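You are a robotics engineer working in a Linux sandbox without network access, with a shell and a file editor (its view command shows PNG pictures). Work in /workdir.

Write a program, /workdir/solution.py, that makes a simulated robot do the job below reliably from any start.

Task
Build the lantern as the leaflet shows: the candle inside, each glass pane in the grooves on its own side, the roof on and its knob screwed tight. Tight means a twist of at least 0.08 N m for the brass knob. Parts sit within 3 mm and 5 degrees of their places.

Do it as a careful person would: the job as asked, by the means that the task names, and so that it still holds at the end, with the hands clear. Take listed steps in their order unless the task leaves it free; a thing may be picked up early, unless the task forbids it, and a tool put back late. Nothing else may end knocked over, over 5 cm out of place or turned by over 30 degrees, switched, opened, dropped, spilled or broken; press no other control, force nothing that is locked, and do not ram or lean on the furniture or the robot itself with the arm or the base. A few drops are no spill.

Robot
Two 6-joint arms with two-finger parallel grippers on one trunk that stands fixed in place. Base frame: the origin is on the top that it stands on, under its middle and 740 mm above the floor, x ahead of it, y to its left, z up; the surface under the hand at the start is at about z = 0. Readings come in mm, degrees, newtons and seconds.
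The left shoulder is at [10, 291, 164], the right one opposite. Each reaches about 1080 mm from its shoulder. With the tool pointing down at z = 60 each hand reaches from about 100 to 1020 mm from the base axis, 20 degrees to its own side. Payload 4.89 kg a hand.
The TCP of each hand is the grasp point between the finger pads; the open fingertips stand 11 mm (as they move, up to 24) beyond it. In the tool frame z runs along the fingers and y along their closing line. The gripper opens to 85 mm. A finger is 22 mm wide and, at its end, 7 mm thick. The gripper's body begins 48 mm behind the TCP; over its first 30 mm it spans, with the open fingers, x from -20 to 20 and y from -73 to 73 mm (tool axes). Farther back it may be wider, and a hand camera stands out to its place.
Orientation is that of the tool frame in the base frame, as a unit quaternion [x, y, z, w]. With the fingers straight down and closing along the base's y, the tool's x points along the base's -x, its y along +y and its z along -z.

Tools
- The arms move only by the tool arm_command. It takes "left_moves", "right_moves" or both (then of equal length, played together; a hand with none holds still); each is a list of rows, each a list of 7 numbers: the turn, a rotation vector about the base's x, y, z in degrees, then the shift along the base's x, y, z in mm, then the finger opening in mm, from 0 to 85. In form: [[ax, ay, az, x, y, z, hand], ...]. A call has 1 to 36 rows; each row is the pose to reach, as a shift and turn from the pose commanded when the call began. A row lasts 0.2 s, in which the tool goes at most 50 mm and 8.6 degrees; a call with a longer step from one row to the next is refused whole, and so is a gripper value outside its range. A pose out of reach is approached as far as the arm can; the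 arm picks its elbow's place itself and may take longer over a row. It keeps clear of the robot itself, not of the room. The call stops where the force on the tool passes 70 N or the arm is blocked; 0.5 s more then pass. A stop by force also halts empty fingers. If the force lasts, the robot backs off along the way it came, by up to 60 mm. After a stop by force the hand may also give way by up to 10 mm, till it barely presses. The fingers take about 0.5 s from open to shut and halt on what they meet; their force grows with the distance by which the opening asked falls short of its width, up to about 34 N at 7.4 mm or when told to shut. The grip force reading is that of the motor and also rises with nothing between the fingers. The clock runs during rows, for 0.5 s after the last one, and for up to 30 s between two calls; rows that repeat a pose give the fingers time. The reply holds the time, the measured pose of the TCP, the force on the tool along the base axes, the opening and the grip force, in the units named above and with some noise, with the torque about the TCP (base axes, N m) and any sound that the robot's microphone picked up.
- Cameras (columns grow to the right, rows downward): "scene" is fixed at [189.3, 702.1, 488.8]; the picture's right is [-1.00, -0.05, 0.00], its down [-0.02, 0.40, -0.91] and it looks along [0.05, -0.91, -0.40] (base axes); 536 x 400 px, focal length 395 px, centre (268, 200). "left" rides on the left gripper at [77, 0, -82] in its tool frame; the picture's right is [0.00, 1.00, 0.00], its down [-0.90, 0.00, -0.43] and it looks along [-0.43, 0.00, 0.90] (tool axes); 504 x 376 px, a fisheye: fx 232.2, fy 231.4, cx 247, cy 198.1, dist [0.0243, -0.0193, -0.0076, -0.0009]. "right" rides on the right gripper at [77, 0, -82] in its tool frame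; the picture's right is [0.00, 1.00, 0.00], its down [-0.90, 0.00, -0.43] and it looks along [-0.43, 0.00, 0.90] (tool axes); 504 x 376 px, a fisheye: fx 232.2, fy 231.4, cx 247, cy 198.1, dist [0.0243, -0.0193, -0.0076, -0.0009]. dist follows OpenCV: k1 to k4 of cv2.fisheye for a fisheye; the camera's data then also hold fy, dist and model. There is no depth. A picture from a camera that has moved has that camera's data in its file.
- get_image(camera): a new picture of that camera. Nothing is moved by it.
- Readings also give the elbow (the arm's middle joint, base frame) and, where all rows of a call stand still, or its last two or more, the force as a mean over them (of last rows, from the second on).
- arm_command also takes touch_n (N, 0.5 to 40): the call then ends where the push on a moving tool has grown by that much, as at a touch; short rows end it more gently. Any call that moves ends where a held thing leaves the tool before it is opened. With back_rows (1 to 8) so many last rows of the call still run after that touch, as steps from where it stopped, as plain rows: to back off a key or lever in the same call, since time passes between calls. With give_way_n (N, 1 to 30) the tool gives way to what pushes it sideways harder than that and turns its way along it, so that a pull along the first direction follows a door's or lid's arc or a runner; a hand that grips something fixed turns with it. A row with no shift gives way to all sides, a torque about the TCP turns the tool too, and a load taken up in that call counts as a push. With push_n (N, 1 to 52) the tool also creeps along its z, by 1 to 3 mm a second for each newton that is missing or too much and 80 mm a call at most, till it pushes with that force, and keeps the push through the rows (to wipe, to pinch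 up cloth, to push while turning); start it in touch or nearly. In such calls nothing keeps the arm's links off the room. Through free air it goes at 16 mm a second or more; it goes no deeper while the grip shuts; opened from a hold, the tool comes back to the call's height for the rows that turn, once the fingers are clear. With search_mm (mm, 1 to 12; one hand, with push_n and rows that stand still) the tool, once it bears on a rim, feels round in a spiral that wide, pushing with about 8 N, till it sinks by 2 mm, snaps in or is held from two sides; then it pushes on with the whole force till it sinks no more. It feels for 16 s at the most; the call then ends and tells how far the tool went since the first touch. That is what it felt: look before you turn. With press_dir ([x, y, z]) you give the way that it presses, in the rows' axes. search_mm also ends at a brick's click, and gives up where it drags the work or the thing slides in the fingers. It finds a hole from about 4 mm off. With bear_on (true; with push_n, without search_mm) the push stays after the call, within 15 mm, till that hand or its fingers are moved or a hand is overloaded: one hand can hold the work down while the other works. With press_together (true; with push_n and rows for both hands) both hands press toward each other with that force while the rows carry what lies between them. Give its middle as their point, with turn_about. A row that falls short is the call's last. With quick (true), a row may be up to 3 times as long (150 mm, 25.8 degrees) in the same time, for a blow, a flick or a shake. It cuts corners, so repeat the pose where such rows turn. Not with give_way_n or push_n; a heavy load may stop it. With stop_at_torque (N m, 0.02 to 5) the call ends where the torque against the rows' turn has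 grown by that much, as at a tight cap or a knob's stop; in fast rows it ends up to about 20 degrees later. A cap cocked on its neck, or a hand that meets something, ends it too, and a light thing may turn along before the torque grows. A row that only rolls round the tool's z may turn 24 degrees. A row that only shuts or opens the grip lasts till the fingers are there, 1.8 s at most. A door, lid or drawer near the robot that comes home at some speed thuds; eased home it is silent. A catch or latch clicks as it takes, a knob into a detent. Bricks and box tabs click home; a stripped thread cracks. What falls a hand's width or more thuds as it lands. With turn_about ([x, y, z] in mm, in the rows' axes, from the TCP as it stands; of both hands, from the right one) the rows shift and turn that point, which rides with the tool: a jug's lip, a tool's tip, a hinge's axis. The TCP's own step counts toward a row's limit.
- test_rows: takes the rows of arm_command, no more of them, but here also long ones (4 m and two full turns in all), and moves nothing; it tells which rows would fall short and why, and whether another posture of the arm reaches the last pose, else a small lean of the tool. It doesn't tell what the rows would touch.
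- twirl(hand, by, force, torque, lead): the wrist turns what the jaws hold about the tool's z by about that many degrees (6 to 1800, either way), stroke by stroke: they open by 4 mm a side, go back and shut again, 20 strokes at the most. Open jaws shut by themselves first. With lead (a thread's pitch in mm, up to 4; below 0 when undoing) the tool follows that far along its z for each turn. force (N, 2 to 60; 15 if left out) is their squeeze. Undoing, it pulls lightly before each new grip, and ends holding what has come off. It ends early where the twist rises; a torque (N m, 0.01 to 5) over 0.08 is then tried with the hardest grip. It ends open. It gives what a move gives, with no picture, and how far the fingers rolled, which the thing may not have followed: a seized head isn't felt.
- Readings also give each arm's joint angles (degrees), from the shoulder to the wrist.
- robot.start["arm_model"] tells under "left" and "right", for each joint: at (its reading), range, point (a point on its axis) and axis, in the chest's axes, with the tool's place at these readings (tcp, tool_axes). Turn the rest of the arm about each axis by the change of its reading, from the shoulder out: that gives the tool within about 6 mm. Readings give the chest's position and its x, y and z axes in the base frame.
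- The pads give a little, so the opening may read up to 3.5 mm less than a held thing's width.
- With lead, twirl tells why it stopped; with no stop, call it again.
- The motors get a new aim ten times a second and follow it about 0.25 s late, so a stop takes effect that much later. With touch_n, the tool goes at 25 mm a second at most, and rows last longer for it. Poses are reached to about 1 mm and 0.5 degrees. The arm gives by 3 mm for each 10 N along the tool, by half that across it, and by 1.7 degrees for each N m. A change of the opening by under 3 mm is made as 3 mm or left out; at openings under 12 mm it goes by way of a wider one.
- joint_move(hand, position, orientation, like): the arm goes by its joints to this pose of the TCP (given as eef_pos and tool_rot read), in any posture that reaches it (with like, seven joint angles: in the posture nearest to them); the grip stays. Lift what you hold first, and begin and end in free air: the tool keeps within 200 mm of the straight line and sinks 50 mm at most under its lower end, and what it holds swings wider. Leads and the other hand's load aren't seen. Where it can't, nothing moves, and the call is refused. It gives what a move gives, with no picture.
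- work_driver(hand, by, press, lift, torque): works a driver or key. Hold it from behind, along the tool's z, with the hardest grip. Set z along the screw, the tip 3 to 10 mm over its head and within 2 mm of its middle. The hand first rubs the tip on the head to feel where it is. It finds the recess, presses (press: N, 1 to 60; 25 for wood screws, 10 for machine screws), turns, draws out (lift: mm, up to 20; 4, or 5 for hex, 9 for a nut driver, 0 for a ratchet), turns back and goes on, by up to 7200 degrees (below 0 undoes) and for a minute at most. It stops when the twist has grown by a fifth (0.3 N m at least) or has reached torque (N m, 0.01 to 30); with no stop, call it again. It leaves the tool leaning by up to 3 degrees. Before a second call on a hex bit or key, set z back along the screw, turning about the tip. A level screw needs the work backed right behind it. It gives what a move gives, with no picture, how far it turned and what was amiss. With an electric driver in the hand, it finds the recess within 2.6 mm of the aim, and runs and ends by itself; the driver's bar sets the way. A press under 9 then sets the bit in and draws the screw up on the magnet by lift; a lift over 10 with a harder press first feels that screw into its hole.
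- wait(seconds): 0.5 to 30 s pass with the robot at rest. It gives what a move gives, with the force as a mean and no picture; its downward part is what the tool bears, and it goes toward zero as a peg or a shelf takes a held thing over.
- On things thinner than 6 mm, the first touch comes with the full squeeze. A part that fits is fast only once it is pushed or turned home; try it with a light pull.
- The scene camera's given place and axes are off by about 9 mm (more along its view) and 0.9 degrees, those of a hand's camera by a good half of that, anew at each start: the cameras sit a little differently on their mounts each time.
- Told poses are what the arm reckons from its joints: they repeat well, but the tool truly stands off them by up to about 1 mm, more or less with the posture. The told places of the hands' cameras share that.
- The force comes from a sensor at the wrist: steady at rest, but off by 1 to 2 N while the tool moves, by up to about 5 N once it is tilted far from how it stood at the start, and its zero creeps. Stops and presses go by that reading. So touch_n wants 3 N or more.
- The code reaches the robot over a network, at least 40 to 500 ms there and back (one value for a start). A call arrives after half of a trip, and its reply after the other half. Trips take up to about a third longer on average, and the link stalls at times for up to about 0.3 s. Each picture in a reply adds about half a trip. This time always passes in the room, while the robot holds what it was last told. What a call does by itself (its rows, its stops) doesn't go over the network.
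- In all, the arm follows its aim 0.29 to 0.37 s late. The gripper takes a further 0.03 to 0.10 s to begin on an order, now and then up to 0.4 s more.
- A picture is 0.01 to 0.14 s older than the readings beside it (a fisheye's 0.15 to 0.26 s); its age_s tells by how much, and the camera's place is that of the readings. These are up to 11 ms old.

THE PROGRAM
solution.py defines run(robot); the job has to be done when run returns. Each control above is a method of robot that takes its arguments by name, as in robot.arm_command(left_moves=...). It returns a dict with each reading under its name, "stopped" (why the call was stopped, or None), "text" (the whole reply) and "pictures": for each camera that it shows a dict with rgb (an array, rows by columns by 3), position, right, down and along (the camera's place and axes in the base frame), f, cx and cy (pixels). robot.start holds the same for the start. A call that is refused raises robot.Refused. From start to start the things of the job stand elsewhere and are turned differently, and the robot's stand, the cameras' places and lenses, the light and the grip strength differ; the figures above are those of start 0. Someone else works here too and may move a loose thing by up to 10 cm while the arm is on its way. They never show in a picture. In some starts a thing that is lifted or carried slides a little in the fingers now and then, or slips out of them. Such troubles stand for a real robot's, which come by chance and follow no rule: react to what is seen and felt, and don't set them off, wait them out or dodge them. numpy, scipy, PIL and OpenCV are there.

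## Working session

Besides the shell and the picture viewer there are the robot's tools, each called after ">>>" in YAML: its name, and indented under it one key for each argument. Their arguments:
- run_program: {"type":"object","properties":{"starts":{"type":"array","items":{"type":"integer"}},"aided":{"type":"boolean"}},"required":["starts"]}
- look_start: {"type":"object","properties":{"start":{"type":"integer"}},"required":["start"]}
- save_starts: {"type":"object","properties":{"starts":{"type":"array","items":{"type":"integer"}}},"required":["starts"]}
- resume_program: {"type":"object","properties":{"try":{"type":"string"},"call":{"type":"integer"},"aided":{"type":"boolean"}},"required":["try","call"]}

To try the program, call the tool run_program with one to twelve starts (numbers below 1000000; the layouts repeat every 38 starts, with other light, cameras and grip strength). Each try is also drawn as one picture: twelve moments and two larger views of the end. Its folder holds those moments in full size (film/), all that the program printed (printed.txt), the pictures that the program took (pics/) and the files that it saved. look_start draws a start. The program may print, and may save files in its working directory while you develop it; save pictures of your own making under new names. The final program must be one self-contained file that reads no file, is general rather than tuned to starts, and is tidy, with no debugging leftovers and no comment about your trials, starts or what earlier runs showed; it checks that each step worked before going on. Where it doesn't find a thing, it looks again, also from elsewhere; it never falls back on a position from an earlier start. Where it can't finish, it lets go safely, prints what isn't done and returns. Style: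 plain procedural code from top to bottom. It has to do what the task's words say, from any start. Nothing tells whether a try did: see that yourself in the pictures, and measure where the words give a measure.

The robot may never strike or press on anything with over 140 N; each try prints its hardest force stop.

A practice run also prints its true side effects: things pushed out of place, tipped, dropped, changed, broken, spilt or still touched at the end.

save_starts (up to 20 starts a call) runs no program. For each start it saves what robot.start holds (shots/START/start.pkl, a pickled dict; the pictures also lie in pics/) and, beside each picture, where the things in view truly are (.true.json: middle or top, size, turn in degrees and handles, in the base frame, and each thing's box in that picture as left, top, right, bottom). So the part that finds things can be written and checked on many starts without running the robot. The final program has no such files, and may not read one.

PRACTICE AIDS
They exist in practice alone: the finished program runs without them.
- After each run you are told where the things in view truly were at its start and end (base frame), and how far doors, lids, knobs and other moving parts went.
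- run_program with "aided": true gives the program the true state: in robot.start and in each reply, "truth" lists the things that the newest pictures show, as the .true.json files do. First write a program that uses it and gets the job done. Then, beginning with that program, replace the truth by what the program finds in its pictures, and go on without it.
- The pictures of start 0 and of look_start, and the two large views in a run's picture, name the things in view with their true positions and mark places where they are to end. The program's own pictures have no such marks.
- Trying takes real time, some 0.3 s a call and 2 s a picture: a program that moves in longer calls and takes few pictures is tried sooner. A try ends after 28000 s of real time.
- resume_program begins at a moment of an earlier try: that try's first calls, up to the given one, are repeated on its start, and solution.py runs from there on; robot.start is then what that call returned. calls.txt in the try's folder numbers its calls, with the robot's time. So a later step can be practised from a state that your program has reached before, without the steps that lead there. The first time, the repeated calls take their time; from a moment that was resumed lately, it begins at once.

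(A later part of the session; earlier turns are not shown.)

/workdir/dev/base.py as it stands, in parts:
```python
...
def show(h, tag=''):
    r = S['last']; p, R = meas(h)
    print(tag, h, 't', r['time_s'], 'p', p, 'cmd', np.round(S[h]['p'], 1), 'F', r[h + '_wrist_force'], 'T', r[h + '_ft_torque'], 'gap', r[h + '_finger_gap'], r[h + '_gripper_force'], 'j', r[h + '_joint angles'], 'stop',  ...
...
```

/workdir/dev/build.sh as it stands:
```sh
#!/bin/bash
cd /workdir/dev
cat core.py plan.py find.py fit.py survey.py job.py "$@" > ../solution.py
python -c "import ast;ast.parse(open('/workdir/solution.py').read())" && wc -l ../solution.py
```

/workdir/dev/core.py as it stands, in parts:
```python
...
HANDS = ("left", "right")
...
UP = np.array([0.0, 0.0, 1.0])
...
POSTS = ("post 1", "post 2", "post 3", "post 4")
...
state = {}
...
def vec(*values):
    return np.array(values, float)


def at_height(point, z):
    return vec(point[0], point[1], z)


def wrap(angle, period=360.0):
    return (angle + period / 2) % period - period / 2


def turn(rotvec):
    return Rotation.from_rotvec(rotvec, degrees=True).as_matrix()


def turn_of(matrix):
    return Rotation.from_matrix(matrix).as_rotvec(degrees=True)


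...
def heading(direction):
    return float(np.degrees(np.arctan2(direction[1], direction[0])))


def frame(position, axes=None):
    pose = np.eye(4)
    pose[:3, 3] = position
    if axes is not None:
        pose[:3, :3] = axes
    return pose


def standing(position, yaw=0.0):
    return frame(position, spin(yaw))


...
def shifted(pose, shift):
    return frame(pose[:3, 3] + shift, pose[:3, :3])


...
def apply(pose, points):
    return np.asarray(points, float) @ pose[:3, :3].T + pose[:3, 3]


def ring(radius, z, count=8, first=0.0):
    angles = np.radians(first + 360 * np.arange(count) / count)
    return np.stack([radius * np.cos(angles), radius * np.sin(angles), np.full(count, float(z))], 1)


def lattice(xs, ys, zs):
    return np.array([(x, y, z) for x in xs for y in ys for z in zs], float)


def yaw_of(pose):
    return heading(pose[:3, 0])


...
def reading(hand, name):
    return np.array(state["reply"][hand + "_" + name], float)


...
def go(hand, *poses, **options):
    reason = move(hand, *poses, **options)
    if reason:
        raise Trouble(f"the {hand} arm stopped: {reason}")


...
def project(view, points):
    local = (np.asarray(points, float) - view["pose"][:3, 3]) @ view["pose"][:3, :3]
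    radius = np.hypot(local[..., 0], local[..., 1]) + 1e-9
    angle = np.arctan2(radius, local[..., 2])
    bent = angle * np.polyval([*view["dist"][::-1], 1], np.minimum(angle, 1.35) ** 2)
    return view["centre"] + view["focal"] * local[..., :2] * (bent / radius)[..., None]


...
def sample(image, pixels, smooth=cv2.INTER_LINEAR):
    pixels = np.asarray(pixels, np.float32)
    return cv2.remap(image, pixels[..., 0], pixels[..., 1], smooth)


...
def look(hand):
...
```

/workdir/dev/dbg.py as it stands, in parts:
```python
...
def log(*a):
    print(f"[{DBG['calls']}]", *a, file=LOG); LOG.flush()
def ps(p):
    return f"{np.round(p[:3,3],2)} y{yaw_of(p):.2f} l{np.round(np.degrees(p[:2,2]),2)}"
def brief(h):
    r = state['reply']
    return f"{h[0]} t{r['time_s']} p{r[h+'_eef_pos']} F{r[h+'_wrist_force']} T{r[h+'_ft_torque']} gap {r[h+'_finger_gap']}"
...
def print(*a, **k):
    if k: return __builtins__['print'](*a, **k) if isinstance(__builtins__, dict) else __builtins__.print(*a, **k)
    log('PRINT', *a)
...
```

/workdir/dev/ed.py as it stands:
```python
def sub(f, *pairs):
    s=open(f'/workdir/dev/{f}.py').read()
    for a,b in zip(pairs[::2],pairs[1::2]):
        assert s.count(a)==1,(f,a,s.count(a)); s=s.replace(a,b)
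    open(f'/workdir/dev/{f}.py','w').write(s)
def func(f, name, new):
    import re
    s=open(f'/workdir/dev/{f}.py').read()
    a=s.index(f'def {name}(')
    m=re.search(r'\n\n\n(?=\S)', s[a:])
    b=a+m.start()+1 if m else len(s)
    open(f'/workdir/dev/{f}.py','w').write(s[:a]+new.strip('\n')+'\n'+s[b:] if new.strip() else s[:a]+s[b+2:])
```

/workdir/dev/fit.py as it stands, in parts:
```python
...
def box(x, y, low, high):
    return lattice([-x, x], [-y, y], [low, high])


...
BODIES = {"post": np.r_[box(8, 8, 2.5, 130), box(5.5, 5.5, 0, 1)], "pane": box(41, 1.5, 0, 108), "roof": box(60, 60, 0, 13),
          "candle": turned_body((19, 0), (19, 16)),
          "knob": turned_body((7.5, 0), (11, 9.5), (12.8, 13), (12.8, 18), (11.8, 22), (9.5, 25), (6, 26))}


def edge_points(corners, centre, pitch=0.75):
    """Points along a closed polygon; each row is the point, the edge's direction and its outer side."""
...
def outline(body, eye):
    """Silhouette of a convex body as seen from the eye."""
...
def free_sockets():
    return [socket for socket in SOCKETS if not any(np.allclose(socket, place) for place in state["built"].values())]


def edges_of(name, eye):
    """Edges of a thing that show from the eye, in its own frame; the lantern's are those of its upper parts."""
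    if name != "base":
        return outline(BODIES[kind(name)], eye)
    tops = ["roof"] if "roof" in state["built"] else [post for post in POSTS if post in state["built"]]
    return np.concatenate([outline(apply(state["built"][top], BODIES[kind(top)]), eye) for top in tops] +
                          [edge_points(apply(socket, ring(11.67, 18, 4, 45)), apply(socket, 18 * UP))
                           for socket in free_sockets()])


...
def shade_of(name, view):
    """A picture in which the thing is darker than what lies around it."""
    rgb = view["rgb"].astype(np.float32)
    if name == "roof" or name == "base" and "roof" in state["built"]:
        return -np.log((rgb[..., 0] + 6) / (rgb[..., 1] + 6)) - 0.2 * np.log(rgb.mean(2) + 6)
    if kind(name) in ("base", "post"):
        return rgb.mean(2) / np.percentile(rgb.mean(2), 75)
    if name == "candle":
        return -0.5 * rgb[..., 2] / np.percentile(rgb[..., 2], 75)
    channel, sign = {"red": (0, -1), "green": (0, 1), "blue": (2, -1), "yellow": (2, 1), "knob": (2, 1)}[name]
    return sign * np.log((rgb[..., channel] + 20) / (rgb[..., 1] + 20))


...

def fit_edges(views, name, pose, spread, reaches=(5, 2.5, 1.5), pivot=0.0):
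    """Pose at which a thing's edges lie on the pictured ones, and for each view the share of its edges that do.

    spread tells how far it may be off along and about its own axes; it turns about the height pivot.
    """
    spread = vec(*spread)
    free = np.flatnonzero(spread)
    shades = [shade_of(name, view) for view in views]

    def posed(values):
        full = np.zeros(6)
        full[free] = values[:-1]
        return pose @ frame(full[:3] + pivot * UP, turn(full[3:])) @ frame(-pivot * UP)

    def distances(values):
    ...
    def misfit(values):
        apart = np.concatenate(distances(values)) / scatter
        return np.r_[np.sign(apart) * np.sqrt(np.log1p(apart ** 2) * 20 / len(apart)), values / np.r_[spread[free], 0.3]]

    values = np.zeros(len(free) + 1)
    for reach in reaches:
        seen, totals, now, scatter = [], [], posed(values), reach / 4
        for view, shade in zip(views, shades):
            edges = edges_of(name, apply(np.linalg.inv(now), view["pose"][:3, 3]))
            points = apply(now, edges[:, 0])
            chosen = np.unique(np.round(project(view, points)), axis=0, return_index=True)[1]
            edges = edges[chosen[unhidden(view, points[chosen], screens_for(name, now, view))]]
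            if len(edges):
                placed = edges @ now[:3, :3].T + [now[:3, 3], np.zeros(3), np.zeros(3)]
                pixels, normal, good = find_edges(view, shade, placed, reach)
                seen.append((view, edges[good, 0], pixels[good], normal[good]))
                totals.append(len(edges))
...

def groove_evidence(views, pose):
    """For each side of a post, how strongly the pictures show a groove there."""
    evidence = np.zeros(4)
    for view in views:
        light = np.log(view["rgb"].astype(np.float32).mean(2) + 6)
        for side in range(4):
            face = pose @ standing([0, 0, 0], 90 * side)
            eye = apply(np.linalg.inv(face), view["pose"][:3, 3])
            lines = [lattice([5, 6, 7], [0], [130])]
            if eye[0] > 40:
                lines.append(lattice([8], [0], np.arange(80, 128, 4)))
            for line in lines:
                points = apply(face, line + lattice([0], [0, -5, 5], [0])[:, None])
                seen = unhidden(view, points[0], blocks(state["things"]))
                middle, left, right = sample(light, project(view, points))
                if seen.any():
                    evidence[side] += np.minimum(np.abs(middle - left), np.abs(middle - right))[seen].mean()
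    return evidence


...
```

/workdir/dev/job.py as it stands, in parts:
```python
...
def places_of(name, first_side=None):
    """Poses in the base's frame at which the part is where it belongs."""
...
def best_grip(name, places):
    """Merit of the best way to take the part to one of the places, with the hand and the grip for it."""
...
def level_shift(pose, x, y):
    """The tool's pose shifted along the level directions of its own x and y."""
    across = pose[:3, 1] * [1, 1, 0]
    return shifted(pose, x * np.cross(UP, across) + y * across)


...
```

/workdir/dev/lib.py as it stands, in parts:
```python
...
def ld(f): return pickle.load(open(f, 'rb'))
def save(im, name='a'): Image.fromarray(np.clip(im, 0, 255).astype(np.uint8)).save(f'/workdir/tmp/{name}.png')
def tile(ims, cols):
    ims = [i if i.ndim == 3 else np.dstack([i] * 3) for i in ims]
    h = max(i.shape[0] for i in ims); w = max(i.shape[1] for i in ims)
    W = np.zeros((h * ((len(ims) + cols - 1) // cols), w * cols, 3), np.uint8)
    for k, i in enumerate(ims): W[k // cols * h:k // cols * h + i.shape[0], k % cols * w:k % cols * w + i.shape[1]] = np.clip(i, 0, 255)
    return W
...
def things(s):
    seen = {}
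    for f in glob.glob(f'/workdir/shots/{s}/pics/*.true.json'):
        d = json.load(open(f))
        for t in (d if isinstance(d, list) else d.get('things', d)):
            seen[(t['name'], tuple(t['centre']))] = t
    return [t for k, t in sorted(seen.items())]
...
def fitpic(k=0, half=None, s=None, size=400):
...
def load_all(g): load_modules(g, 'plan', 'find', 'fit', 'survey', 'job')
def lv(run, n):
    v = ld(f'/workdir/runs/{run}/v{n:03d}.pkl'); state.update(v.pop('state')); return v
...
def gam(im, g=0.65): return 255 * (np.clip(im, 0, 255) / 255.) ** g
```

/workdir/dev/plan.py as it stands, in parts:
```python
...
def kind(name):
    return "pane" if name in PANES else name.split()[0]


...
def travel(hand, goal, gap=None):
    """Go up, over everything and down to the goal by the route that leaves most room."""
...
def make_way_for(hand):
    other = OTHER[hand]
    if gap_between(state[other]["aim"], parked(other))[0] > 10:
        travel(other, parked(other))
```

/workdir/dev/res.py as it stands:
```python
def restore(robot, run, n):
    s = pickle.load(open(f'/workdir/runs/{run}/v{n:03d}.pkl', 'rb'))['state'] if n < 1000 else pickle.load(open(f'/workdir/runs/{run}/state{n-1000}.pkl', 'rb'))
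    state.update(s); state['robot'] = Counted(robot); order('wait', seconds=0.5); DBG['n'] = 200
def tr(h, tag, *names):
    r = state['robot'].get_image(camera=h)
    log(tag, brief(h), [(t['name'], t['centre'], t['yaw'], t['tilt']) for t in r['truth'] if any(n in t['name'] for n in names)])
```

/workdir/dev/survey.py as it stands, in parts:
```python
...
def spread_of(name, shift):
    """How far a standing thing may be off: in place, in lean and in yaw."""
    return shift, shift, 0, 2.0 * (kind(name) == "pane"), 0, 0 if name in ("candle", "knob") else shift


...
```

View /workdir/tmp/a.png

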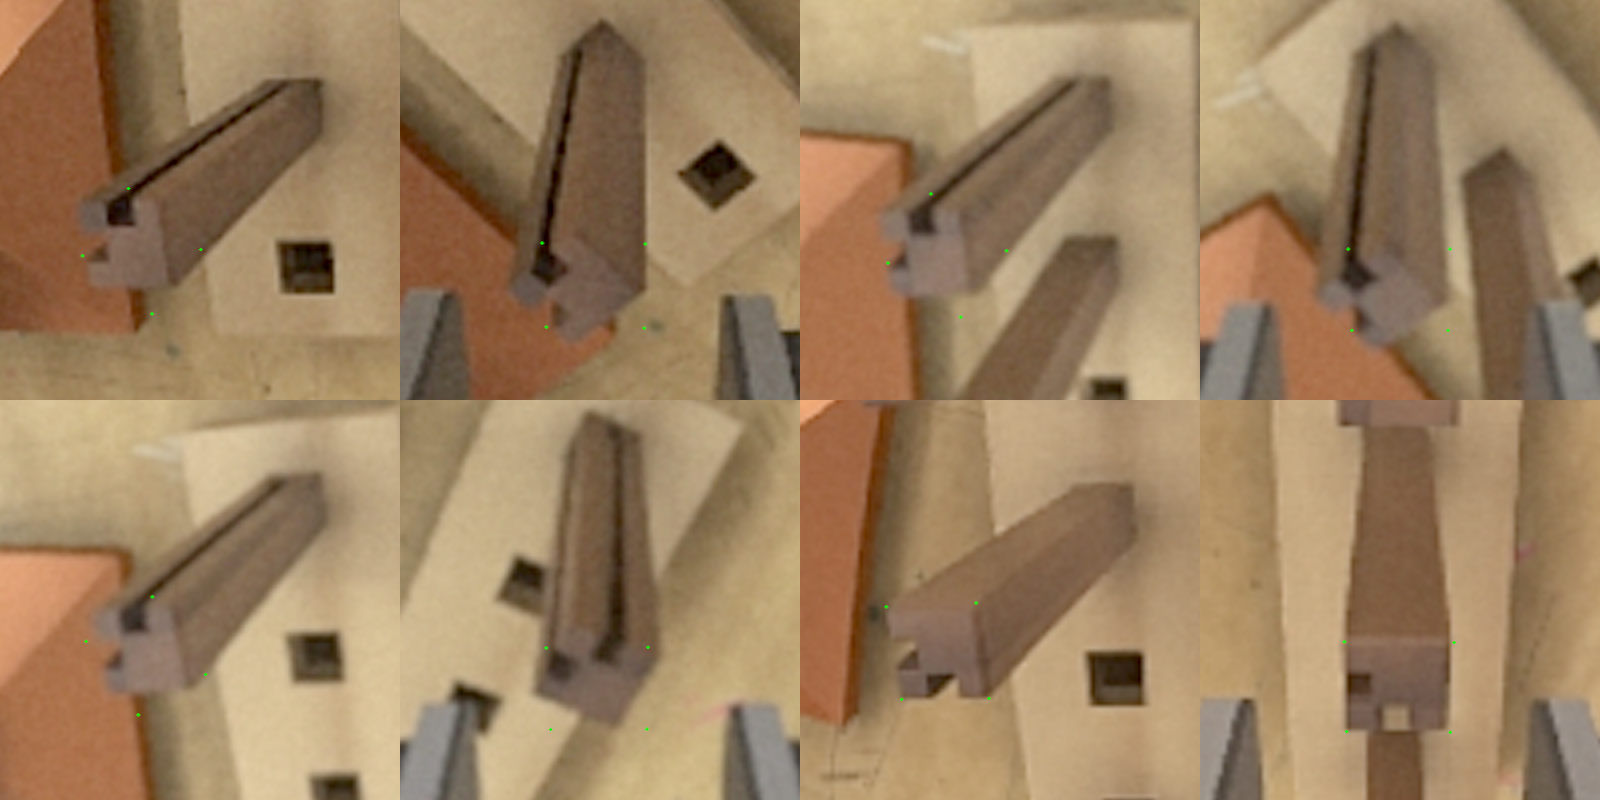

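```bash
cd /workdir; cp -r dev tmp/dev_018; cat > dev/t3.py <<'E'
from ed import *
func('fit','edges_of','''
def body_of(name, pose):
    """The points that span a thing, without the foot that a holder or the base hides."""
    body = BODIES[kind(name)].copy()
    if kind(name) in ("post", "pane") and 3 < pose[2, 3] < 9:
        body[:, 2] = np.maximum(body[:, 2], HOLDER_TOP[kind(name)] - pose[2, 3])
    return body


def edges_of(name, pose, eye):
    """Edges of a thing that show from the eye, in its own frame; the lantern's are those of its upper parts."""
    eye = apply(np.linalg.inv(pose), eye)
    if name != "base":
        return outline(body_of(name, pose), eye)
    tops = ["roof"] if "roof" in state["built"] else [post for post in POSTS if post in state["built"]]
    return np.concatenate([outline(apply(state["built"][top], body_of(top, state["built"][top])), eye) for top in tops] +
                          [edge_points(apply(socket, ring(11.67, 18, 4, 45)), apply(socket, 18 * UP))
                           for socket in free_sockets()])
''')
sub('fit','''edges = edges_of(name, apply(np.linalg.inv(now), view["pose"][:3, 3]))''','''edges = edges_of(name, now, view["pose"][:3, 3])''',
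'''        return rgb.mean(2) / np.percentile(rgb.mean(2), 75)''','''        return rgb.max(2) / np.percentile(rgb.max(2), 75)''',
'''(9.5, 25), (6, 26))}
''','''(9.5, 25), (6, 26))}
HOLDER_TOP = {"post": 22, "pane": 20}
ENDS = {"post": (8, 2.5, 130, (-6, -4.5, 4.5, 6)), "pane": (41, 0, 108, (-0.6, 0, 0.6))}
''',
'''reaches=(5, 2.5, 1.5), pivot=0.0):''','''reaches=(5, 2.5, 1.5), about=None):''',
'''    spread tells how far it may be off along and about its own axes; it turns about the height pivot.
    """
    spread = vec(*spread)
''','''    spread tells how far it may be off along and about its own axes, or those of the frame about.
    """
    spread, about = vec(*spread), pose if about is None else about
''',
'''        return pose @ frame(full[:3] + pivot * UP, turn(full[3:])) @ frame(-pivot * UP)''',
'''        return about @ frame(full[:3], turn(full[3:])) @ np.linalg.inv(about) @ pose''',
'''def groove_evidence(''','''def colour_steps(view, points, offsets):
    """How sharply the colour changes down the picture through the points, where it does not do so beside them."""
    light, pixels = np.log(view["rgb"].astype(np.float32) + 20), project(view, points)
    beside = np.array([pixels[np.argmin(pixels[:, 0])] - [5, 0], pixels[np.argmax(pixels[:, 0])] + [5, 0]])
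    profiles = [sample(light, line[:, None] + offsets[:, None] * [0, 1], cv2.INTER_CUBIC).mean(0) for line in (pixels, beside)]
    inner, outer = (cv2.GaussianBlur(np.gradient(profile, offsets, axis=0), (1, 21), 3) for profile in profiles)
    steps = np.minimum(np.linalg.norm(inner, axis=1), np.linalg.norm(inner - outer, axis=1))
    return np.sqrt(steps / (steps.max() + 0.02))


def fit_ends(view, name, pose, about, spread):
    """Pose of a long part that the hand's camera sees end-on, from the three corners that show.

    spread tells how far it may be off along x and z and about y of the frame about.
    """
    half, foot, top, across = ENDS[kind(name)]
    facing = pose @ standing([0, 0, 0], 90 * round(heading(apply(np.linalg.inv(pose), view["pose"][:3, 3])) / 90))
    trials = lattice(*(np.linspace(-2.5 * s, 2.5 * s, count) for s, count in zip(spread, (21, 61, 81))))
    sine, cosine = np.sin(np.radians(trials[:, 2])), np.cos(np.radians(trials[:, 2]))
    score = 0.15 * np.exp(-((trials[:, 1:] / [1.5, 0.7]) ** 2).sum(1)) - 0.08 * ((trials / spread) ** 2).sum(1)
    offsets = np.arange(-30, 30, 0.25)
    for x, z in ((half, foot), (half, top), (-half, top)):
        a, b, c = apply(np.linalg.inv(about) @ facing, [x, 0, z])
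        moved = np.stack([trials[:, 0] + a * cosine + c * sine, b + 0 * sine, trials[:, 1] + c * cosine - a * sine], 1)
        rows = (project(view, apply(about, moved)) - project(view, apply(about, [a, b, c])))[:, 1]
        score += np.interp(rows, offsets, colour_steps(view, apply(facing, lattice([x], across, [z])), offsets), 0, 0)
    x, z, pitch = trials[np.argmax(score)]
    return about @ frame([x, 0, z], turn([0, pitch, 0])) @ np.linalg.inv(about) @ pose


def groove_evidence(''')
E
python dev/t3.py
cat > dev/t2.py <<'E'
from lib import *
load_all(globals())
import re
for s in (10,50,51,52,53,54):
    run=f'018_start{s}'; L=open(f'runs/{run}/log.txt').read()
    for m in re.finditer(r'fit (post \d) v\[(\d+), (\d+)\]',L):
        name,a,b=m[1],int(m[2]),int(m[3])
        v2=lv(run,b); v1=lv(run,a); p=state['things'][name]
        out=''
        for views in ([v1],[v1,v2]):
          for z in (6,0):
            r=[fit_edges(views,name,standing(at_height(p[:3,3],z),yaw_of(p)+y),spread_of(name,10),(7,4,2,1.5)) for y in (0,22,45,67)]
            c=apply(p,65*UP); t=min([t for t in v1['truth'] if t['name']=='grooved post'],key=lambda t:np.linalg.norm(c-t['centre']))
            e=np.array([wrap(yaw_of(x[0])-t['yaw'],90) for x in r]); q=np.array([x[1].mean() for x in r])
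            k=np.argmax(q); bad=q[np.abs(e)>8]
            out+=f" | z{z} e{e[k]:5.1f} q{q[k]:.2f}/{bad.max() if len(bad) else 0:.2f}"
        print(s,name,t['foot_top_z'][0],out)
E
python dev/t2.py
```

```text
10 post 1 6.0  | z6 e  1.7 q0.94/0.69 | z0 e -0.6 q0.90/0.80 | z6 e  2.7 q0.90/0.53 | z0 e  0.2 q0.79/0.53
10 post 2 6.0  | z6 e  0.6 q0.80/0.73 | z0 e -1.4 q0.87/0.81 | z6 e  1.0 q0.84/0.49 | z0 e  1.6 q0.81/0.73
10 post 3 6.0  | z6 e  0.4 q0.99/0.67 | z0 e -1.7 q1.00/0.73 | z6 e  3.0 q0.87/0.67 | z0 e  0.4 q0.81/0.75
10 post 4 6.0  | z6 e  2.5 q0.96/0.72 | z0 e -3.6 q0.91/0.79 | z6 e  4.1 q0.90/0.51 | z0 e  0.9 q0.80/0.67
50 post 1 6.0  | z6 e  1.1 q0.97/0.75 | z0 e -0.2 q0.97/0.79 | z6 e  2.5 q0.84/0.63 | z0 e -2.3 q0.78/0.74
50 post 2 6.0  | z6 e  2.1 q0.92/0.69 | z0 e -1.1 q0.94/0.76 | z6 e  6.6 q0.75/0.64 | z0 e -1.1 q0.81/0.72
50 post 3 6.0  | z6 e  1.2 q0.98/0.76 | z0 e -0.7 q0.96/0.81 | z6 e  1.6 q0.93/0.52 | z0 e  0.8 q0.80/0.57
50 post 4 6.0  | z6 e  0.5 q0.98/0.72 | z0 e -0.4 q0.89/0.81 | z6 e  2.8 q0.82/0.61 | z0 e  0.1 q0.77/0.71
51 post 1 6.0  | z6 e  1.6 q0.87/0.73 | z0 e -0.9 q0.83/0.75 | z6 e  0.9 q0.90/0.67 | z0 e  1.8 q0.78/0.70
51 post 2 6.0  | z6 e -2.4 q0.99/0.73 | z0 e -4.1 q1.00/0.82 | z6 e  1.0 q0.91/0.63 | z0 e  1.6 q0.76/0.69
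51 post 3 6.0  | z6 e -1.3 q0.99/0.69 | z0 e -1.0 q0.99/0.81 | z6 e  1.8 q0.90/0.65 | z0 e  0.3 q0.81/0.74
51 post 4 6.0  | z6 e  1.4 q0.78/0.72 | z0 e-38.9 q0.81/0.81 | z6 e  0.9 q0.83/0.71 | z0 e -0.1 q0.76/0.73
51 post 4 6.0  | z6 e -0.6 q1.00/0.76 | z0 e -1.5 q0.98/0.82 | z6 e  0.5 q0.96/0.63 | z0 e -1.0 q0.78/0.75
52 post 1 6.0  | z6 e -0.0 q0.96/0.68 | z0 e 23.2 q0.78/0.78 | z6 e  5.3 q0.81/0.65 | z0 e -1.3 q0.79/0.74
52 post 2 6.0  | z6 e  0.1 q0.91/0.76 | z0 e -4.1 q0.90/0.81 | z6 e  1.5 q0.84/0.67 | z0 e -1.1 q0.79/0.73
52 post 3 6.0  | z6 e  1.8 q0.99/0.71 | z0 e  1.3 q0.98/0.82 | z6 e  3.0 q0.93/0.53 | z0 e  1.2 q0.80/0.60
52 post 4 6.0  | z6 e -0.1 q1.00/0.73 | z0 e -2.2 q0.89/0.69 | z6 e  1.7 q0.89/0.52 | z0 e -8.1 q0.67/0.67
53 post 1 6.0  | z6 e -0.1 q0.98/0.72 | z0 e -0.7 q0.98/0.79 | z6 e  1.4 q0.93/0.56 | z0 e  0.1 q0.82/0.41
53 post 2 6.0  | z6 e  0.9 q0.92/0.80 | z0 e -2.2 q0.91/0.83 | z6 e  1.0 q0.88/0.70 | z0 e  0.2 q0.81/0.75
53 post 3 6.0  | z6 e  1.8 q0.97/0.74 | z0 e  0.1 q0.96/0.79 | z6 e  3.3 q0.89/0.53 | z0 e  0.7 q0.81/0.58
53 post 4 6.0  | z6 e -0.4 q0.97/0.68 | z0 e -0.1 q0.96/0.69 | z6 e  5.7 q0.81/0.53 | z0 e -0.2 q0.79/0.58
54 post 1 6.0  | z6 e -1.4 q0.92/0.77 | z0 e -2.5 q0.93/0.85 | z6 e  0.3 q0.92/0.55 | z0 e  1.2 q0.86/0.73
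54 post 2 6.0  | z6 e  2.7 q0.93/0.84 | z0 e  1.8 q0.95/0.85 | z6 e  3.7 q0.87/0.59 | z0 e  0.3 q0.81/0.00
54 post 3 6.0  | z6 e  0.8 q0.80/0.74 | z0 e-36.4 q0.83/0.83 | z6 e  2.0 q0.81/0.75 | z0 e-38.1 q0.78/0.78
54 post 3 6.0  | z6 e -0.3 q0.97/0.68 | z0 e -0.4 q0.98/0.72 | z6 e  3.4 q0.86/0.67 | z0 e  1.0 q0.81/0.75
54 post 4 6.0  | z6 e  1.0 q0.83/0.71 | z0 e -1.4 q0.81/0.78 | z6 e  5.6 q0.72/0.60 | z0 e-38.0 q0.70/0.70
54 post 4 6.0  | z6 e -0.7 q0.97/0.69 | z0 e -1.6 q0.95/0.73 | z6 e  1.8 q0.91/0.68 | z0 e  0.3 q0.85/0.77
```

```bash
cd /workdir; cat > dev/t2.py <<'E'
from lib import *
load_all(globals())
import re
ims=[]
for s,name in ((50,'post 2'),(53,'post 4'),(52,'post 1')):
    run=f'018_start{s}'; L=open(f'runs/{run}/log.txt').read()
    m=re.search(rf'fit ({name}) v\[(\d+), (\d+)\]',L); a,b=int(m[2]),int(m[3])
    v2=lv(run,b); v1=lv(run,a); p=state['things'][name]
    c=apply(p,65*UP); t=min([t for t in v1['truth'] if t['name']=='grooved post'],key=lambda t:np.linalg.norm(c-t['centre']))
    for reaches in ((7,4,2,1.5),(7,4,2,1.5,1.5,1.5)):
      r=fit_edges([v1,v2],name,standing(at_height(p[:3,3],6),yaw_of(p)),spread_of(name,10),reaches)
      print(wrap(yaw_of(r[0])-t['yaw'],90),r[1],state['last_fit'][3], r[0][:3,3]-t['centre'])
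    ims+=[gam(fitpic(0,size=520)),gam(fitpic(1,size=520))]
    r=fit_edges([v1,v2],name,standing(at_height(p[:3,3],6),yaw_of(p)),(10,10,5,1,1,10),(7,4,2,1.5)); print('  free',wrap(yaw_of(r[0])-t['yaw'],90),r[1],state['last_fit'][3])
save(tile(ims[0::2]+ims[1::2],3))
E
python dev/t2.py
```

```text
2.9509721956955417 [0.7  0.77] [-0.74  1.14  3.22  0.1 ] [ -1.11  -0.38 -65.  ]
2.9649507515284625 [0.69 0.76] [-0.75  1.15  3.24  0.1 ] [ -1.12  -0.38 -65.  ]
  free 0.4391998232233192 [0.92 0.85] [-0.24  0.96 -2.99  0.15 -0.09  0.71  0.  ]
0.4778492493982043 [0.79 0.82] [-3.66 -0.27  1.18 -0.  ] [  0.11   0.21 -65.  ]
0.5403474290031767 [0.79 0.82] [-3.67 -0.26  1.24  0.  ] [  0.1    0.22 -65.  ]
  free 0.2729285624327247 [0.97 0.95] [-4.19 -0.28 -2.58  0.02  0.41  0.97  0.05]
1.569837460000528 [0.69 0.85] [-0.35  0.44  2.77 -0.09] [ -0.63   0.93 -65.  ]
1.4141227938057597 [0.71 0.86] [-0.33  0.41  2.61 -0.09] [ -0.6    0.95 -65.  ]
  free 0.4295127665507579 [0.95 0.91] [-0.34  0.55 -2.43  0.15  0.09  1.63 -0.04]
```

View /workdir/tmp/a.png

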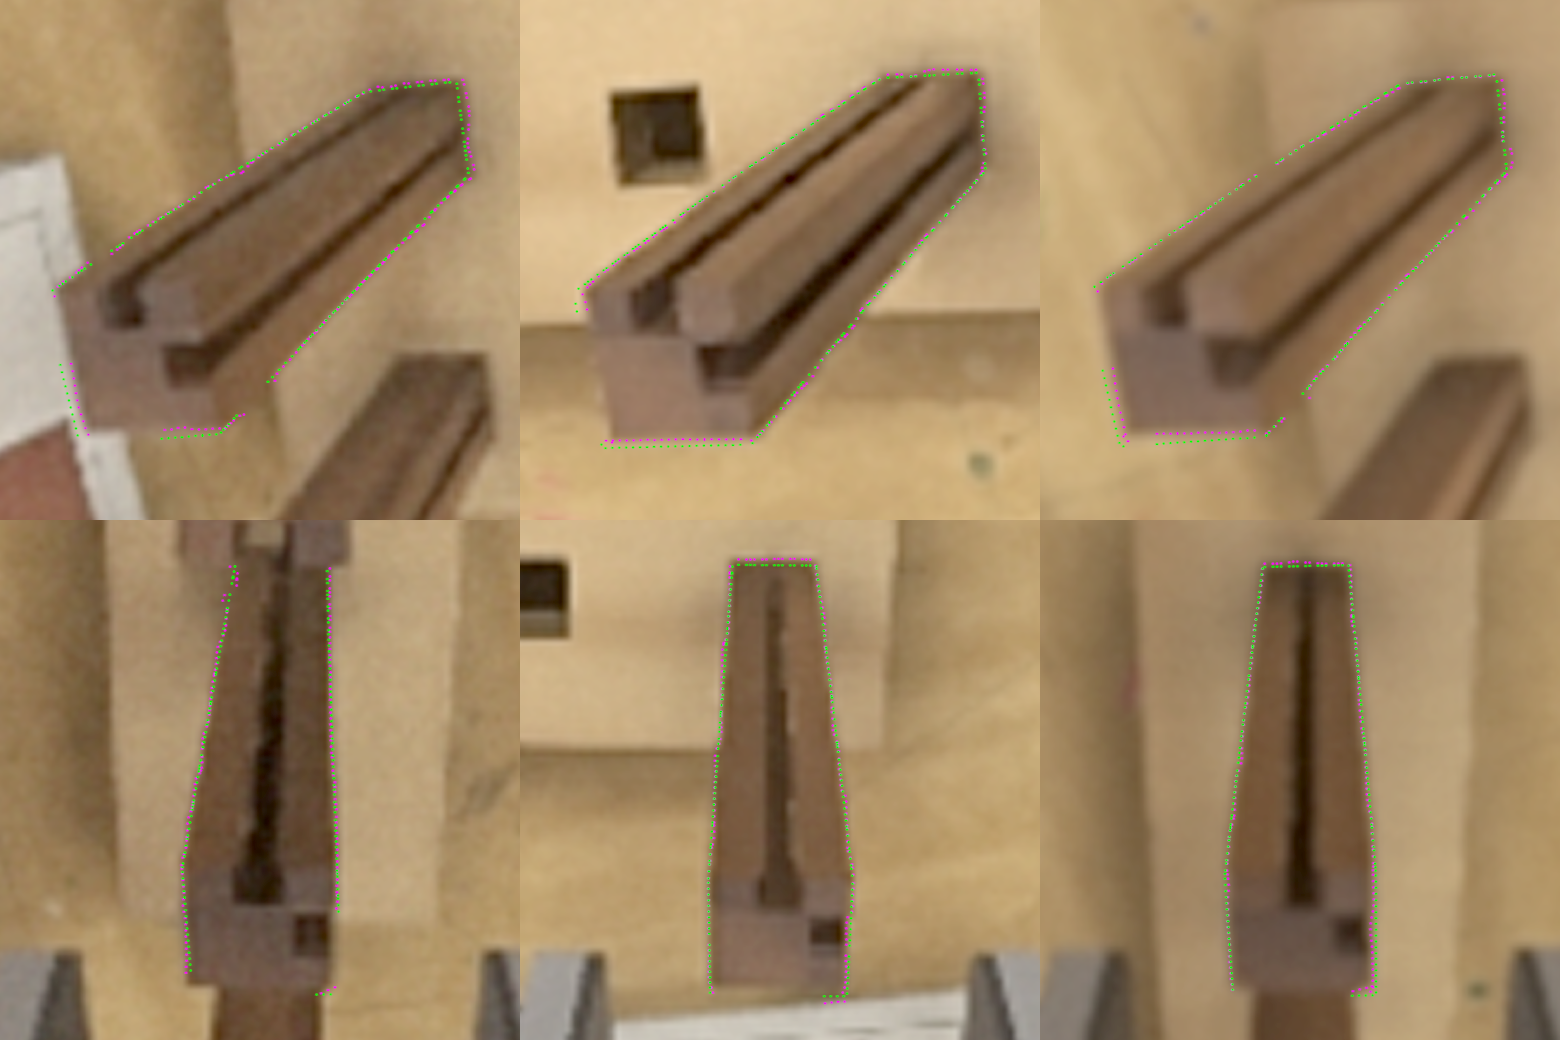

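```bash
cd /workdir; cat > dev/t2.py <<'E'
from lib import *
load_all(globals())
import re
for s in (10,50,51,52,53,54):
    run=f'018_start{s}'; L=open(f'runs/{run}/log.txt').read()
    for m in list(re.finditer(r'fit (post \d) v\[(\d+), (\d+)\]',L))[:2]:
        name,a,b=m[1],int(m[2]),int(m[3])
        v2=lv(run,b); v1=lv(run,a); p=state['things'][name]
        c=apply(p,65*UP); t=min([t for t in v1['truth'] if t['name']=='grooved post'],key=lambda t:np.linalg.norm(c-t['centre']))
        out=''
        for views in ([v1],[v2],[v1,v2]):
            best=[]
            for top in (126,127,128,129,130,131):
                BODIES['post']=np.r_[box(8,8,2.5,top),box(5.5,5.5,0,1)]
                r=fit_edges(views,name,standing(at_height(t['centre'],6),t['yaw']),spread_of(name,10),(4,2,1.5))
                vs,seen,pose,val=state['last_fit']
                d=np.concatenate([((project(v,apply(pose,P))-pix)*n).sum(1)+val[-1] for v,P,pix,n in seen])
                best.append(np.mean(np.minimum(d**2,1))**.5)
            out+=f' {np.round(best,2)}'
        print(s,v1['hand'],np.round(state[v1['hand']]['fix'][[2,6,9]],2),out)
E
python dev/t2.py
```

```text
10 right [ 3.49  0.15 -0.25]  [0.4  0.4  0.34 0.31 0.29 0.28] [0.33 0.29 0.28 0.29 0.3  0.31] [0.38 0.34 0.34 0.31 0.36 0.38]
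10 right [ 3.49  0.15 -0.25]  [0.26 0.24 0.33 0.42 0.36 0.27] [0.27 0.35 0.31 0.31 0.32 0.32] [0.36 0.4  0.43 0.37 0.38 0.44]
50 left [ 4.5   0.41 -0.13]  [0.33 0.34 0.29 0.25 0.23 0.22] [0.28 0.28 0.3  0.25 0.24 0.27] [0.4  0.36 0.31 0.32 0.43 0.35]
50 left [ 4.5   0.41 -0.13]  [0.37 0.4  0.35 0.32 0.3  0.28] [0.28 0.3  0.29 0.3  0.29 0.3 ] [0.38 0.38 0.43 0.46 0.42 0.38]
51 right [-3.24  0.13 -0.21]  [0.38 0.41 0.33 0.26 0.22 0.22] [0.25 0.25 0.25 0.24 0.25 0.25] [0.28 0.33 0.38 0.27 0.27 0.34]
51 right [-3.24  0.13 -0.21]  [0.33 0.35 0.29 0.24 0.22 0.25] [0.41 0.42 0.4  0.39 0.39 0.41] [0.36 0.47 0.37 0.32 0.37 0.41]
52 right [ 3.09 -0.01 -0.33]  [0.29 0.32 0.28 0.24 0.23 0.27] [0.2  0.18 0.26 0.18 0.18 0.23] [0.41 0.33 0.3  0.37 0.43 0.35]
52 right [ 3.09 -0.01 -0.33]  [0.41 0.36 0.3  0.26 0.23 0.25] [0.2  0.2  0.2  0.2  0.2  0.21] [0.4  0.31 0.28 0.31 0.32 0.34]
53 left [-0.93 -0.05 -0.07]  [0.32 0.34 0.25 0.22 0.2  0.23] [0.21 0.22 0.21 0.21 0.22 0.22] [0.32 0.4  0.29 0.23 0.29 0.4 ]
53 left [-0.93 -0.05 -0.07]  [0.44 0.42 0.36 0.35 0.33 0.33] [0.22 0.22 0.22 0.22 0.23 0.23] [0.39 0.36 0.34 0.38 0.34 0.33]
54 right [-5.72  0.11 -0.25]  [0.21 0.35 0.42 0.35 0.29 0.24] [0.23 0.25 0.24 0.25 0.26 0.26] [0.29 0.36 0.42 0.34 0.29 0.36]
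54 right [-5.72  0.11 -0.25]  [0.34 0.41 0.37 0.34 0.3  0.27] [0.2  0.21 0.23 0.23 0.23 0.23] [0.44 0.43 0.35 0.33 0.4  0.41]
```

```bash
cd /workdir; grep -n "TAKE post 1" -A3 runs/018_start53/log.txt | cut -c1-150; cat > dev/x.py <<'E'
def run(robot):
    import glob
    n = [int(l[1:l.index(']')]) for l in open('/workdir/runs/018_start53/log.txt') if 'TAKE post 1' in l][0]
    restore(robot, '018_start53', 1000 + n)
    name = 'post 1'; things = state['things']
    merit, hand, grip = best_grip(name, places_of(name)); make_way_for(hand)
    goal = things[name] @ grip
    for x, y, z in ((-30, 65, 70), (0, 0, 52), (-30, -65, 70), (0, 0, 52), (-60, 0, 52), (0, 0, 52), (40, 0, 52), (0, 0, 100), (0, 0, 52)):
        travel(hand, shifted(level_shift(goal, x, y), z * UP), gap=36)
        log('AT', x, y, z, brief(hand))
        for k in range(3):
            v = look(hand); DBG['quiet'] = 1
            p, q = fit_edges([v], name, things[name], spread_of(name, 5), (4, 2, 1.5, 1.5))
            log('   ', v['id'], v['tool'][:3, 3], ps(p), q, v['picture'].get('age_s'))
E
dev/build.sh dbg.py res.py x.py
```

```text
40:[90] TAKE post 1 cpu 37
41-[94]   found post 1 score 0.82 moved 2.3 q0.99 [ 392.12 -220.67    6.  ] y75.63 l[0. 0.] | err [-1.9 -0.7 -0. ] yaw -0.4 tilt 0
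42-[94]   fit post 1 v[22] s2 q[0.99] d[-0.  0.  0.] r[0.   0.   0.01] [ 392.12 -220.67    6.  ] y75.64 l[0. 0.] | err [-1.9 -0.7 -0. ] yaw -0.4 tilt 
43-[98]   fit post 1 v[22, 23] s3 q[0.97 0.91] d[ 0.23 -0.43  0.  ] r[0.   0.   1.25] [ 392.59 -220.55    6.  ] y76.89 l[0. 0.] | err [-1.4 -0.5 -0. ]
1263 ../solution.py
```

>>> resume_program:
  try: "018_start53"
  call: 90
  aided: true

```text
start 53: the program ran to its end; ended at 289 s after 72 calls; force stops 0; side effects: none; picture: runs/020_start53/film.png
truly, at the start (base frame, mm): lantern base middle [319.0, -15.0, 15.0], turned 76.0 degrees; grooved post middle [406.0, -174.0, 71.0], turned 76.0 degrees; grooved post middle [394.0, -220.0, 71.0], turned 166.0 degrees; grooved post middle [382.0, -267.0, 71.0], turned 76.0 degrees; grooved post middle [370.0, -313.0, 71.0], turned 166.0 degrees; battery candle middle [112.0, -173.0, 17.0], turned 66.0 degrees; glass pane middle [240.0, 175.0, 60.0], turned -105.0 degrees; glass pane middle [436.0, 250.0, 60.0], turned -84.0 degrees; glass pane middle [269.0, 286.0, 60.0], turned -105.0 degrees; glass pane middle [452.0, 137.0, 60.0], turned -84.0 degrees; copper roof middle [227.0, -345.0, 32.0], turned 20.0 degrees; brass knob middle [458.0, -412.0, 13.0], turned -136.0 degrees; lantern leaflet middle [622.0, -95.0, 133.0], turned -96.0 degrees; post holder middle [388.0, -243.0, 11.0], turned -104.0 degrees; pane holder middle [444.0, 194.0, 10.0], turned -84.0 degrees; pane holder middle [253.0, 231.0, 10.0], turned -105.0 degrees
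truly, at the end (base frame, mm): lantern base middle [319.0, -15.0, 15.0], turned 76.0 degrees; grooved post middle [406.0, -174.0, 71.0], turned 76.0 degrees; grooved post middle [394.0, -220.0, 71.0], turned 166.0 degrees; grooved post middle [382.0, -267.0, 71.0], turned 76.0 degrees; grooved post middle [370.0, -313.0, 71.0], turned 166.0 degrees; battery candle middle [318.0, -15.0, 39.0], turned 82.0 degrees; glass pane middle [240.0, 175.0, 60.0], turned -105.0 degrees; glass pane middle [436.0, 250.0, 60.0], turned -84.0 degrees; glass pane middle [269.0, 286.0, 60.0], turned -105.0 degrees; glass pane middle [452.0, 137.0, 60.0], turned -84.0 degrees; copper roof middle [227.0, -345.0, 32.0], turned 20.0 degrees; brass knob middle [458.0, -412.0, 13.0], turned -136.0 degrees; post holder middle [388.0, -243.0, 11.0], turned -104.0 degrees; lantern leaflet middle [622.0, -95.0, 133.0], turned -96.0 degrees; pane holder middle [444.0, 194.0, 10.0], turned -84.0 degrees
```

```bash
cd /workdir; cut -c1-150 runs/020_start53/log.txt | sed 's/F\[.*//'
```

```text
[3] AT -30 65 70 l t206.7 p[339.1, -174.4, 194.0] 
[5]     201 [ 338.44 -174.56  194.31] [ 392.06 -220.5     6.  ] y75.83 l[0. 0.] [0.99] 0.225
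[7]     202 [ 338.44 -174.56  194.31] [ 392.06 -220.5     6.  ] y75.66 l[0. 0.] [1.] 0.22
[9]     203 [ 338.44 -174.56  194.31] [ 392.07 -220.48    6.  ] y75.69 l[0. 0.] [0.99] 0.226
[11] AT 0 0 52 l t216.4 p[394.0, -219.9, 175.8] 
[13]     204 [ 393.23 -220.08  176.19] [ 392.55 -221.13    6.  ] y76.74 l[0. 0.] [0.91] 0.231
[15]     205 [ 393.23 -220.09  176.18] [ 392.52 -221.18    6.  ] y76.76 l[0. 0.] [0.91] 0.227
[17]     206 [ 393.23 -220.09  176.18] [ 392.52 -221.19    6.  ] y76.66 l[0. 0.] [0.91] 0.232
[19] AT -30 -65 70 l t226.0 p[464.8, -207.2, 193.7] 
[21]     207 [ 464.22 -207.26  194.11] [ 393.6  -220.72    6.  ] y73.98 l[0. 0.] [0.94] 0.217
[23]     208 [ 464.22 -207.26  194.1 ] [ 393.63 -220.75    6.  ] y73.99 l[0. 0.] [0.93] 0.223
[25]     209 [ 464.22 -207.26  194.1 ] [ 393.72 -220.78    6.  ] y74.31 l[0. 0.] [0.93] 0.228
[27] AT 0 0 52 l t235.7 p[394.1, -219.9, 175.7] 
[29]     210 [ 393.95 -220.07  176.  ] [ 393.18 -220.96    6.  ] y76.06 l[0. 0.] [0.91] 0.214
[31]     211 [ 393.95 -220.07  176.01] [ 393.21 -220.9     6.  ] y75.97 l[0. 0.] [0.9] 0.209
[33]     212 [ 393.95 -220.07  176.01] [ 393.19 -220.98    6.  ] y76.01 l[0. 0.] [0.91] 0.215
[35] AT -60 0 52 l t245.3 p[410.1, -161.3, 175.5] 
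[37]     213 [ 409.51 -161.55  175.81] [ 392.93 -220.09    6.  ] y74.92 l[0. 0.] [0.91] 0.21
[39]     214 [ 409.51 -161.55  175.81] [ 392.95 -220.07    6.  ] y75.18 l[0. 0.] [0.9] 0.206
[41]     215 [ 409.51 -161.55  175.81] [ 392.95 -220.08    6.  ] y75.13 l[0. 0.] [0.92] 0.211
[43] AT 0 0 52 l t255.0 p[394.1, -219.7, 175.8] 
[45]     216 [ 393.47 -219.7   176.08] [ 392.74 -220.86    6.  ] y76.73 l[0. 0.] [0.92] 0.23
[47]     217 [ 393.47 -219.7   176.08] [ 392.72 -220.91    6.  ] y76.74 l[0. 0.] [0.91] 0.225
[49]     218 [ 393.47 -219.7   176.08] [ 392.71 -220.93    6.  ] y76.71 l[0. 0.] [0.9] 0.231
[51] AT 40 0 52 l t264.6 p[383.7, -258.3, 176.0] 
[53]     219 [ 383.13 -258.17  176.3 ] [ 393.04 -220.97    6.  ] y75.09 l[0. 0.] [0.87] 0.203
[55]     220 [ 383.12 -258.17  176.3 ] [ 393.03 -220.99    6.  ] y75.21 l[0. 0.] [0.87] 0.232
[57]     221 [ 383.13 -258.17  176.3 ] [ 393.04 -221.01    6.  ] y75.07 l[0. 0.] [0.87] 0.204
[59] AT 0 0 100 l t274.3 p[394.5, -220.0, 223.7] 
[61]     222 [ 393.12 -219.77  223.95] [ 392.92 -221.18    6.  ] y75.92 l[0. 0.] [0.9] 0.213
[63]     223 [ 393.12 -219.77  223.94] [ 392.92 -221.21    6.  ] y75.88 l[0. 0.] [0.91] 0.218
[65]     224 [ 393.12 -219.77  223.94] [ 392.96 -221.2     6.  ] y75.66 l[0. 0.] [0.91] 0.224
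[66] AT 0 0 52 l t282.3 p[393.8, -220.0, 175.9] 
[68]     225 [ 393.22 -219.78  176.24] [ 392.88 -220.56    6.  ] y76.94 l[0. 0.] [0.9] 0.202
[70]     226 [ 393.23 -219.78  176.24] [ 392.87 -220.56    6.  ] y77.07 l[0. 0.] [0.89] 0.208
[72]     227 [ 393.22 -219.78  176.24] [ 392.87 -220.59    6.  ] y76.96 l[0. 0.] [0.9] 0.213
```

```bash
cd /workdir; cat > dev/t2.py <<'E'
from lib import *
np.set_printoptions(precision=5)
for n in (204,205,210,216,225):
    v=ld(f'runs/020_start53/v{n}.pkl'); p=v['picture']
    print(p['position'],p['right'],p['down'],p['along'], turn_of(v['tool'][:3,:3]@v['state']['left']['aim'][:3,:3].T))
print(v['state']['left']['mount'])
E
python dev/t2.py
```

```text
[ 373.4 -294.8  257.9] [-0.9649  0.2628  0.0053] [0.2391 0.8688 0.4336] [ 0.1094  0.4197 -0.9011] [ 0.28484  0.23804 -0.16013]
[ 373.4 -294.8  257.9] [-0.9649  0.2628  0.0053] [0.2391 0.8688 0.4336] [ 0.1094  0.4196 -0.9011] [ 0.28226  0.23803 -0.16045]
[ 374.1 -294.8  257.7] [-0.9648  0.263   0.0054] [0.2392 0.8686 0.4338] [ 0.1095  0.4198 -0.901 ] [ 0.29683  0.23778 -0.17114]
[ 373.6 -294.4  257.8] [-0.9647  0.2632  0.0052] [0.2393 0.8688 0.4336] [ 0.1096  0.4195 -0.9011] [ 0.27892  0.23256 -0.1807 ]
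[ 373.3 -294.2  258.2] [-0.9649  0.2627  0.0032] [0.2384 0.8704 0.4307] [ 0.1104  0.4163 -0.9024] [ 0.07366  0.16914 -0.15193]
[[ -0.0009    1.        0.00001   0.06977]
 [ -0.90269  -0.00081  -0.43029  34.22284]
 [ -0.43029  -0.00039   0.90269 107.15313]
 [  0.        0.        0.        1.     ]]
```

```bash
cd /workdir; cat > dev/t2.py <<'E'
from lib import *
np.set_printoptions(precision=2)
for s in range(0,38,4):
    st=ld(f'shots/{s}/start.pkl'); out=''
    for h in HANDS:
        R=Rotation.from_quat(st[h+'_tool_rot']).as_matrix(); p=st['pictures'][h]
        out+=f" {R.T@(np.array(p['position'])-st[h+'_eef_pos'])} {st[h+'_tool_rot']} {np.round(p['right'],4)}"
    print(s,out)
E
python dev/t2.py; grep -m3 -o "tool_rot[^]]*]" -r runs/0*/printed.txt runs/00[3-9]*/log.txt | head -5
```

```text
0  [ 77.    0.8 -82.2] [0.0, 1.0, 0.0, 0.0] [0. 1. 0.] [ 76.8  -0.5 -82. ] [0.0, 1.0, 0.0, 0.0] [0. 1. 0.]
4  [ 76.54   0.6  -81.95] [0.0, 1.0, 0.0, 0.001] [-0.  1. -0.] [ 77.    -0.44 -81.4 ] [0.0, 1.0, 0.001, 0.0] [-0.  1.  0.]
8  [ 77.3   0.4 -82.2] [0.0, 1.0, 0.0, 0.0] [ 0.  1. -0.] [ 76.7    0.11 -81.7 ] [0.001, 1.0, 0.001, 0.0] [0. 1. 0.]
12  [ 77.24   0.2  -82.15] [0.0, 1.0, 0.0, 0.001] [ 0.  1. -0.] [ 76.3   0.1 -81.8] [0.0, 1.0, 0.0, 0.0] [ 0.  1. -0.]
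16  [ 77.3  -0.3 -82.1] [0.0, 1.0, 0.0, 0.0] [ 0.  1. -0.] [ 76.56   0.5  -81.75] [0.0, 1.0, 0.0, -0.001] [ 0.  1. -0.]
20  [ 76.6  -0.4 -82.1] [0.0, 1.0, 0.0, 0.0] [ 0.  1. -0.] [ 77.5    0.45 -82.  ] [-0.001, 1.0, 0.0, 0.0] [-0.  1. -0.]
24  [ 77.66  -0.04 -82.25] [0.0, 1.0, 0.001, -0.001] [-0.  1.  0.] [ 76.1   0.  -81.8] [0.0, 1.0, 0.0, 0.0] [-0.  1. -0.]
28  [ 76.4   0.2 -82.3] [0.0, 1.0, 0.0, 0.0] [0. 1. 0.] [ 77.1  -0.3 -81.8] [0.0, 1.0, 0.0, 0.0] [0. 1. 0.]
32  [ 77.3   0.3 -82.2] [0.0, 1.0, 0.0, 0.0] [-0.  1. -0.] [ 76.3   -0.04 -81.5 ] [0.0, 1.0, 0.001, 0.0] [-0.  1.  0.]
36  [ 76.07   0.07 -81.61] [0.001, 1.0, 0.002, 0.002] [0. 1. 0.] [ 77.26  -0.4  -81.95] [0.0, 1.0, 0.0, -0.001] [0. 1. 0.]
runs/004_start4/printed.txt:tool_rot', 'left_wrist_force', 'left_ft_torque', 'left_finger_gap', 'left_gripper_force', 'left_joint angles', 'left_elbow', 'right_eef_pos', 'right_tool_rot', 'right_wrist_force', 'right_ft_torque', 'right_finger_gap', 'right_gripper_force', 'right_joint angles', 'right_elbow', "left joints allow a turn about the tool's z of", 'chest position', 'chest axes', 'truth', 'pictures']
runs/004_start4/printed.txt:tool_rot: [0.0, 1.0, 0.0, 0.002]
runs/004_start4/printed.txt:tool_rot: [0.0, 1.0, 0.0, 0.0]
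runs/007_start10/log.txt:tool_rot: [-0.639, 0.769, -0.003, 0.002]
```

```bash
cd /workdir; cat > dev/x.py <<'E'
def run(robot):
    restore(robot, '018_start53', 1090)
    name = 'post 1'; things = state['things']
    merit, hand, grip = best_grip(name, places_of(name)); make_way_for(hand)
    goal = things[name] @ grip
    travel(hand, shifted(goal, 52 * UP), gap=36)
    for x, y, z in ((0,0,52),(0, 65, 70), (0, -65, 70), (-60, 0, 52), (40, 0, 52), (0, 0, 100), (0, 4, 52), (0, -4, 52), (4, 0, 52), (-4, 0, 52), (0,65,70), (0,-65,70)):
        go(hand, shifted(level_shift(goal, x, y), z * UP))
        go(hand, shifted(goal, 52 * UP)); a = reading(hand, 'eef_pos'); j = reading(hand, 'joint angles')
        v = look(hand); DBG['quiet'] = 1; b = reading(hand, 'eef_pos')
        p, q = fit_edges([v], name, things[name], spread_of(name, 5), (4, 2, 1.5, 1.5))
        log(x, y, z, 'go', a, 'wait', b, 'camtool-b', v['tool'][:3, 3] - b, 'fit', p[:2, 3], 'fit-rel', (p[:3, 3] - v['tool'][:3, 3])[:2])
E
dev/build.sh dbg.py res.py x.py
```

```text
1261 ../solution.py
```

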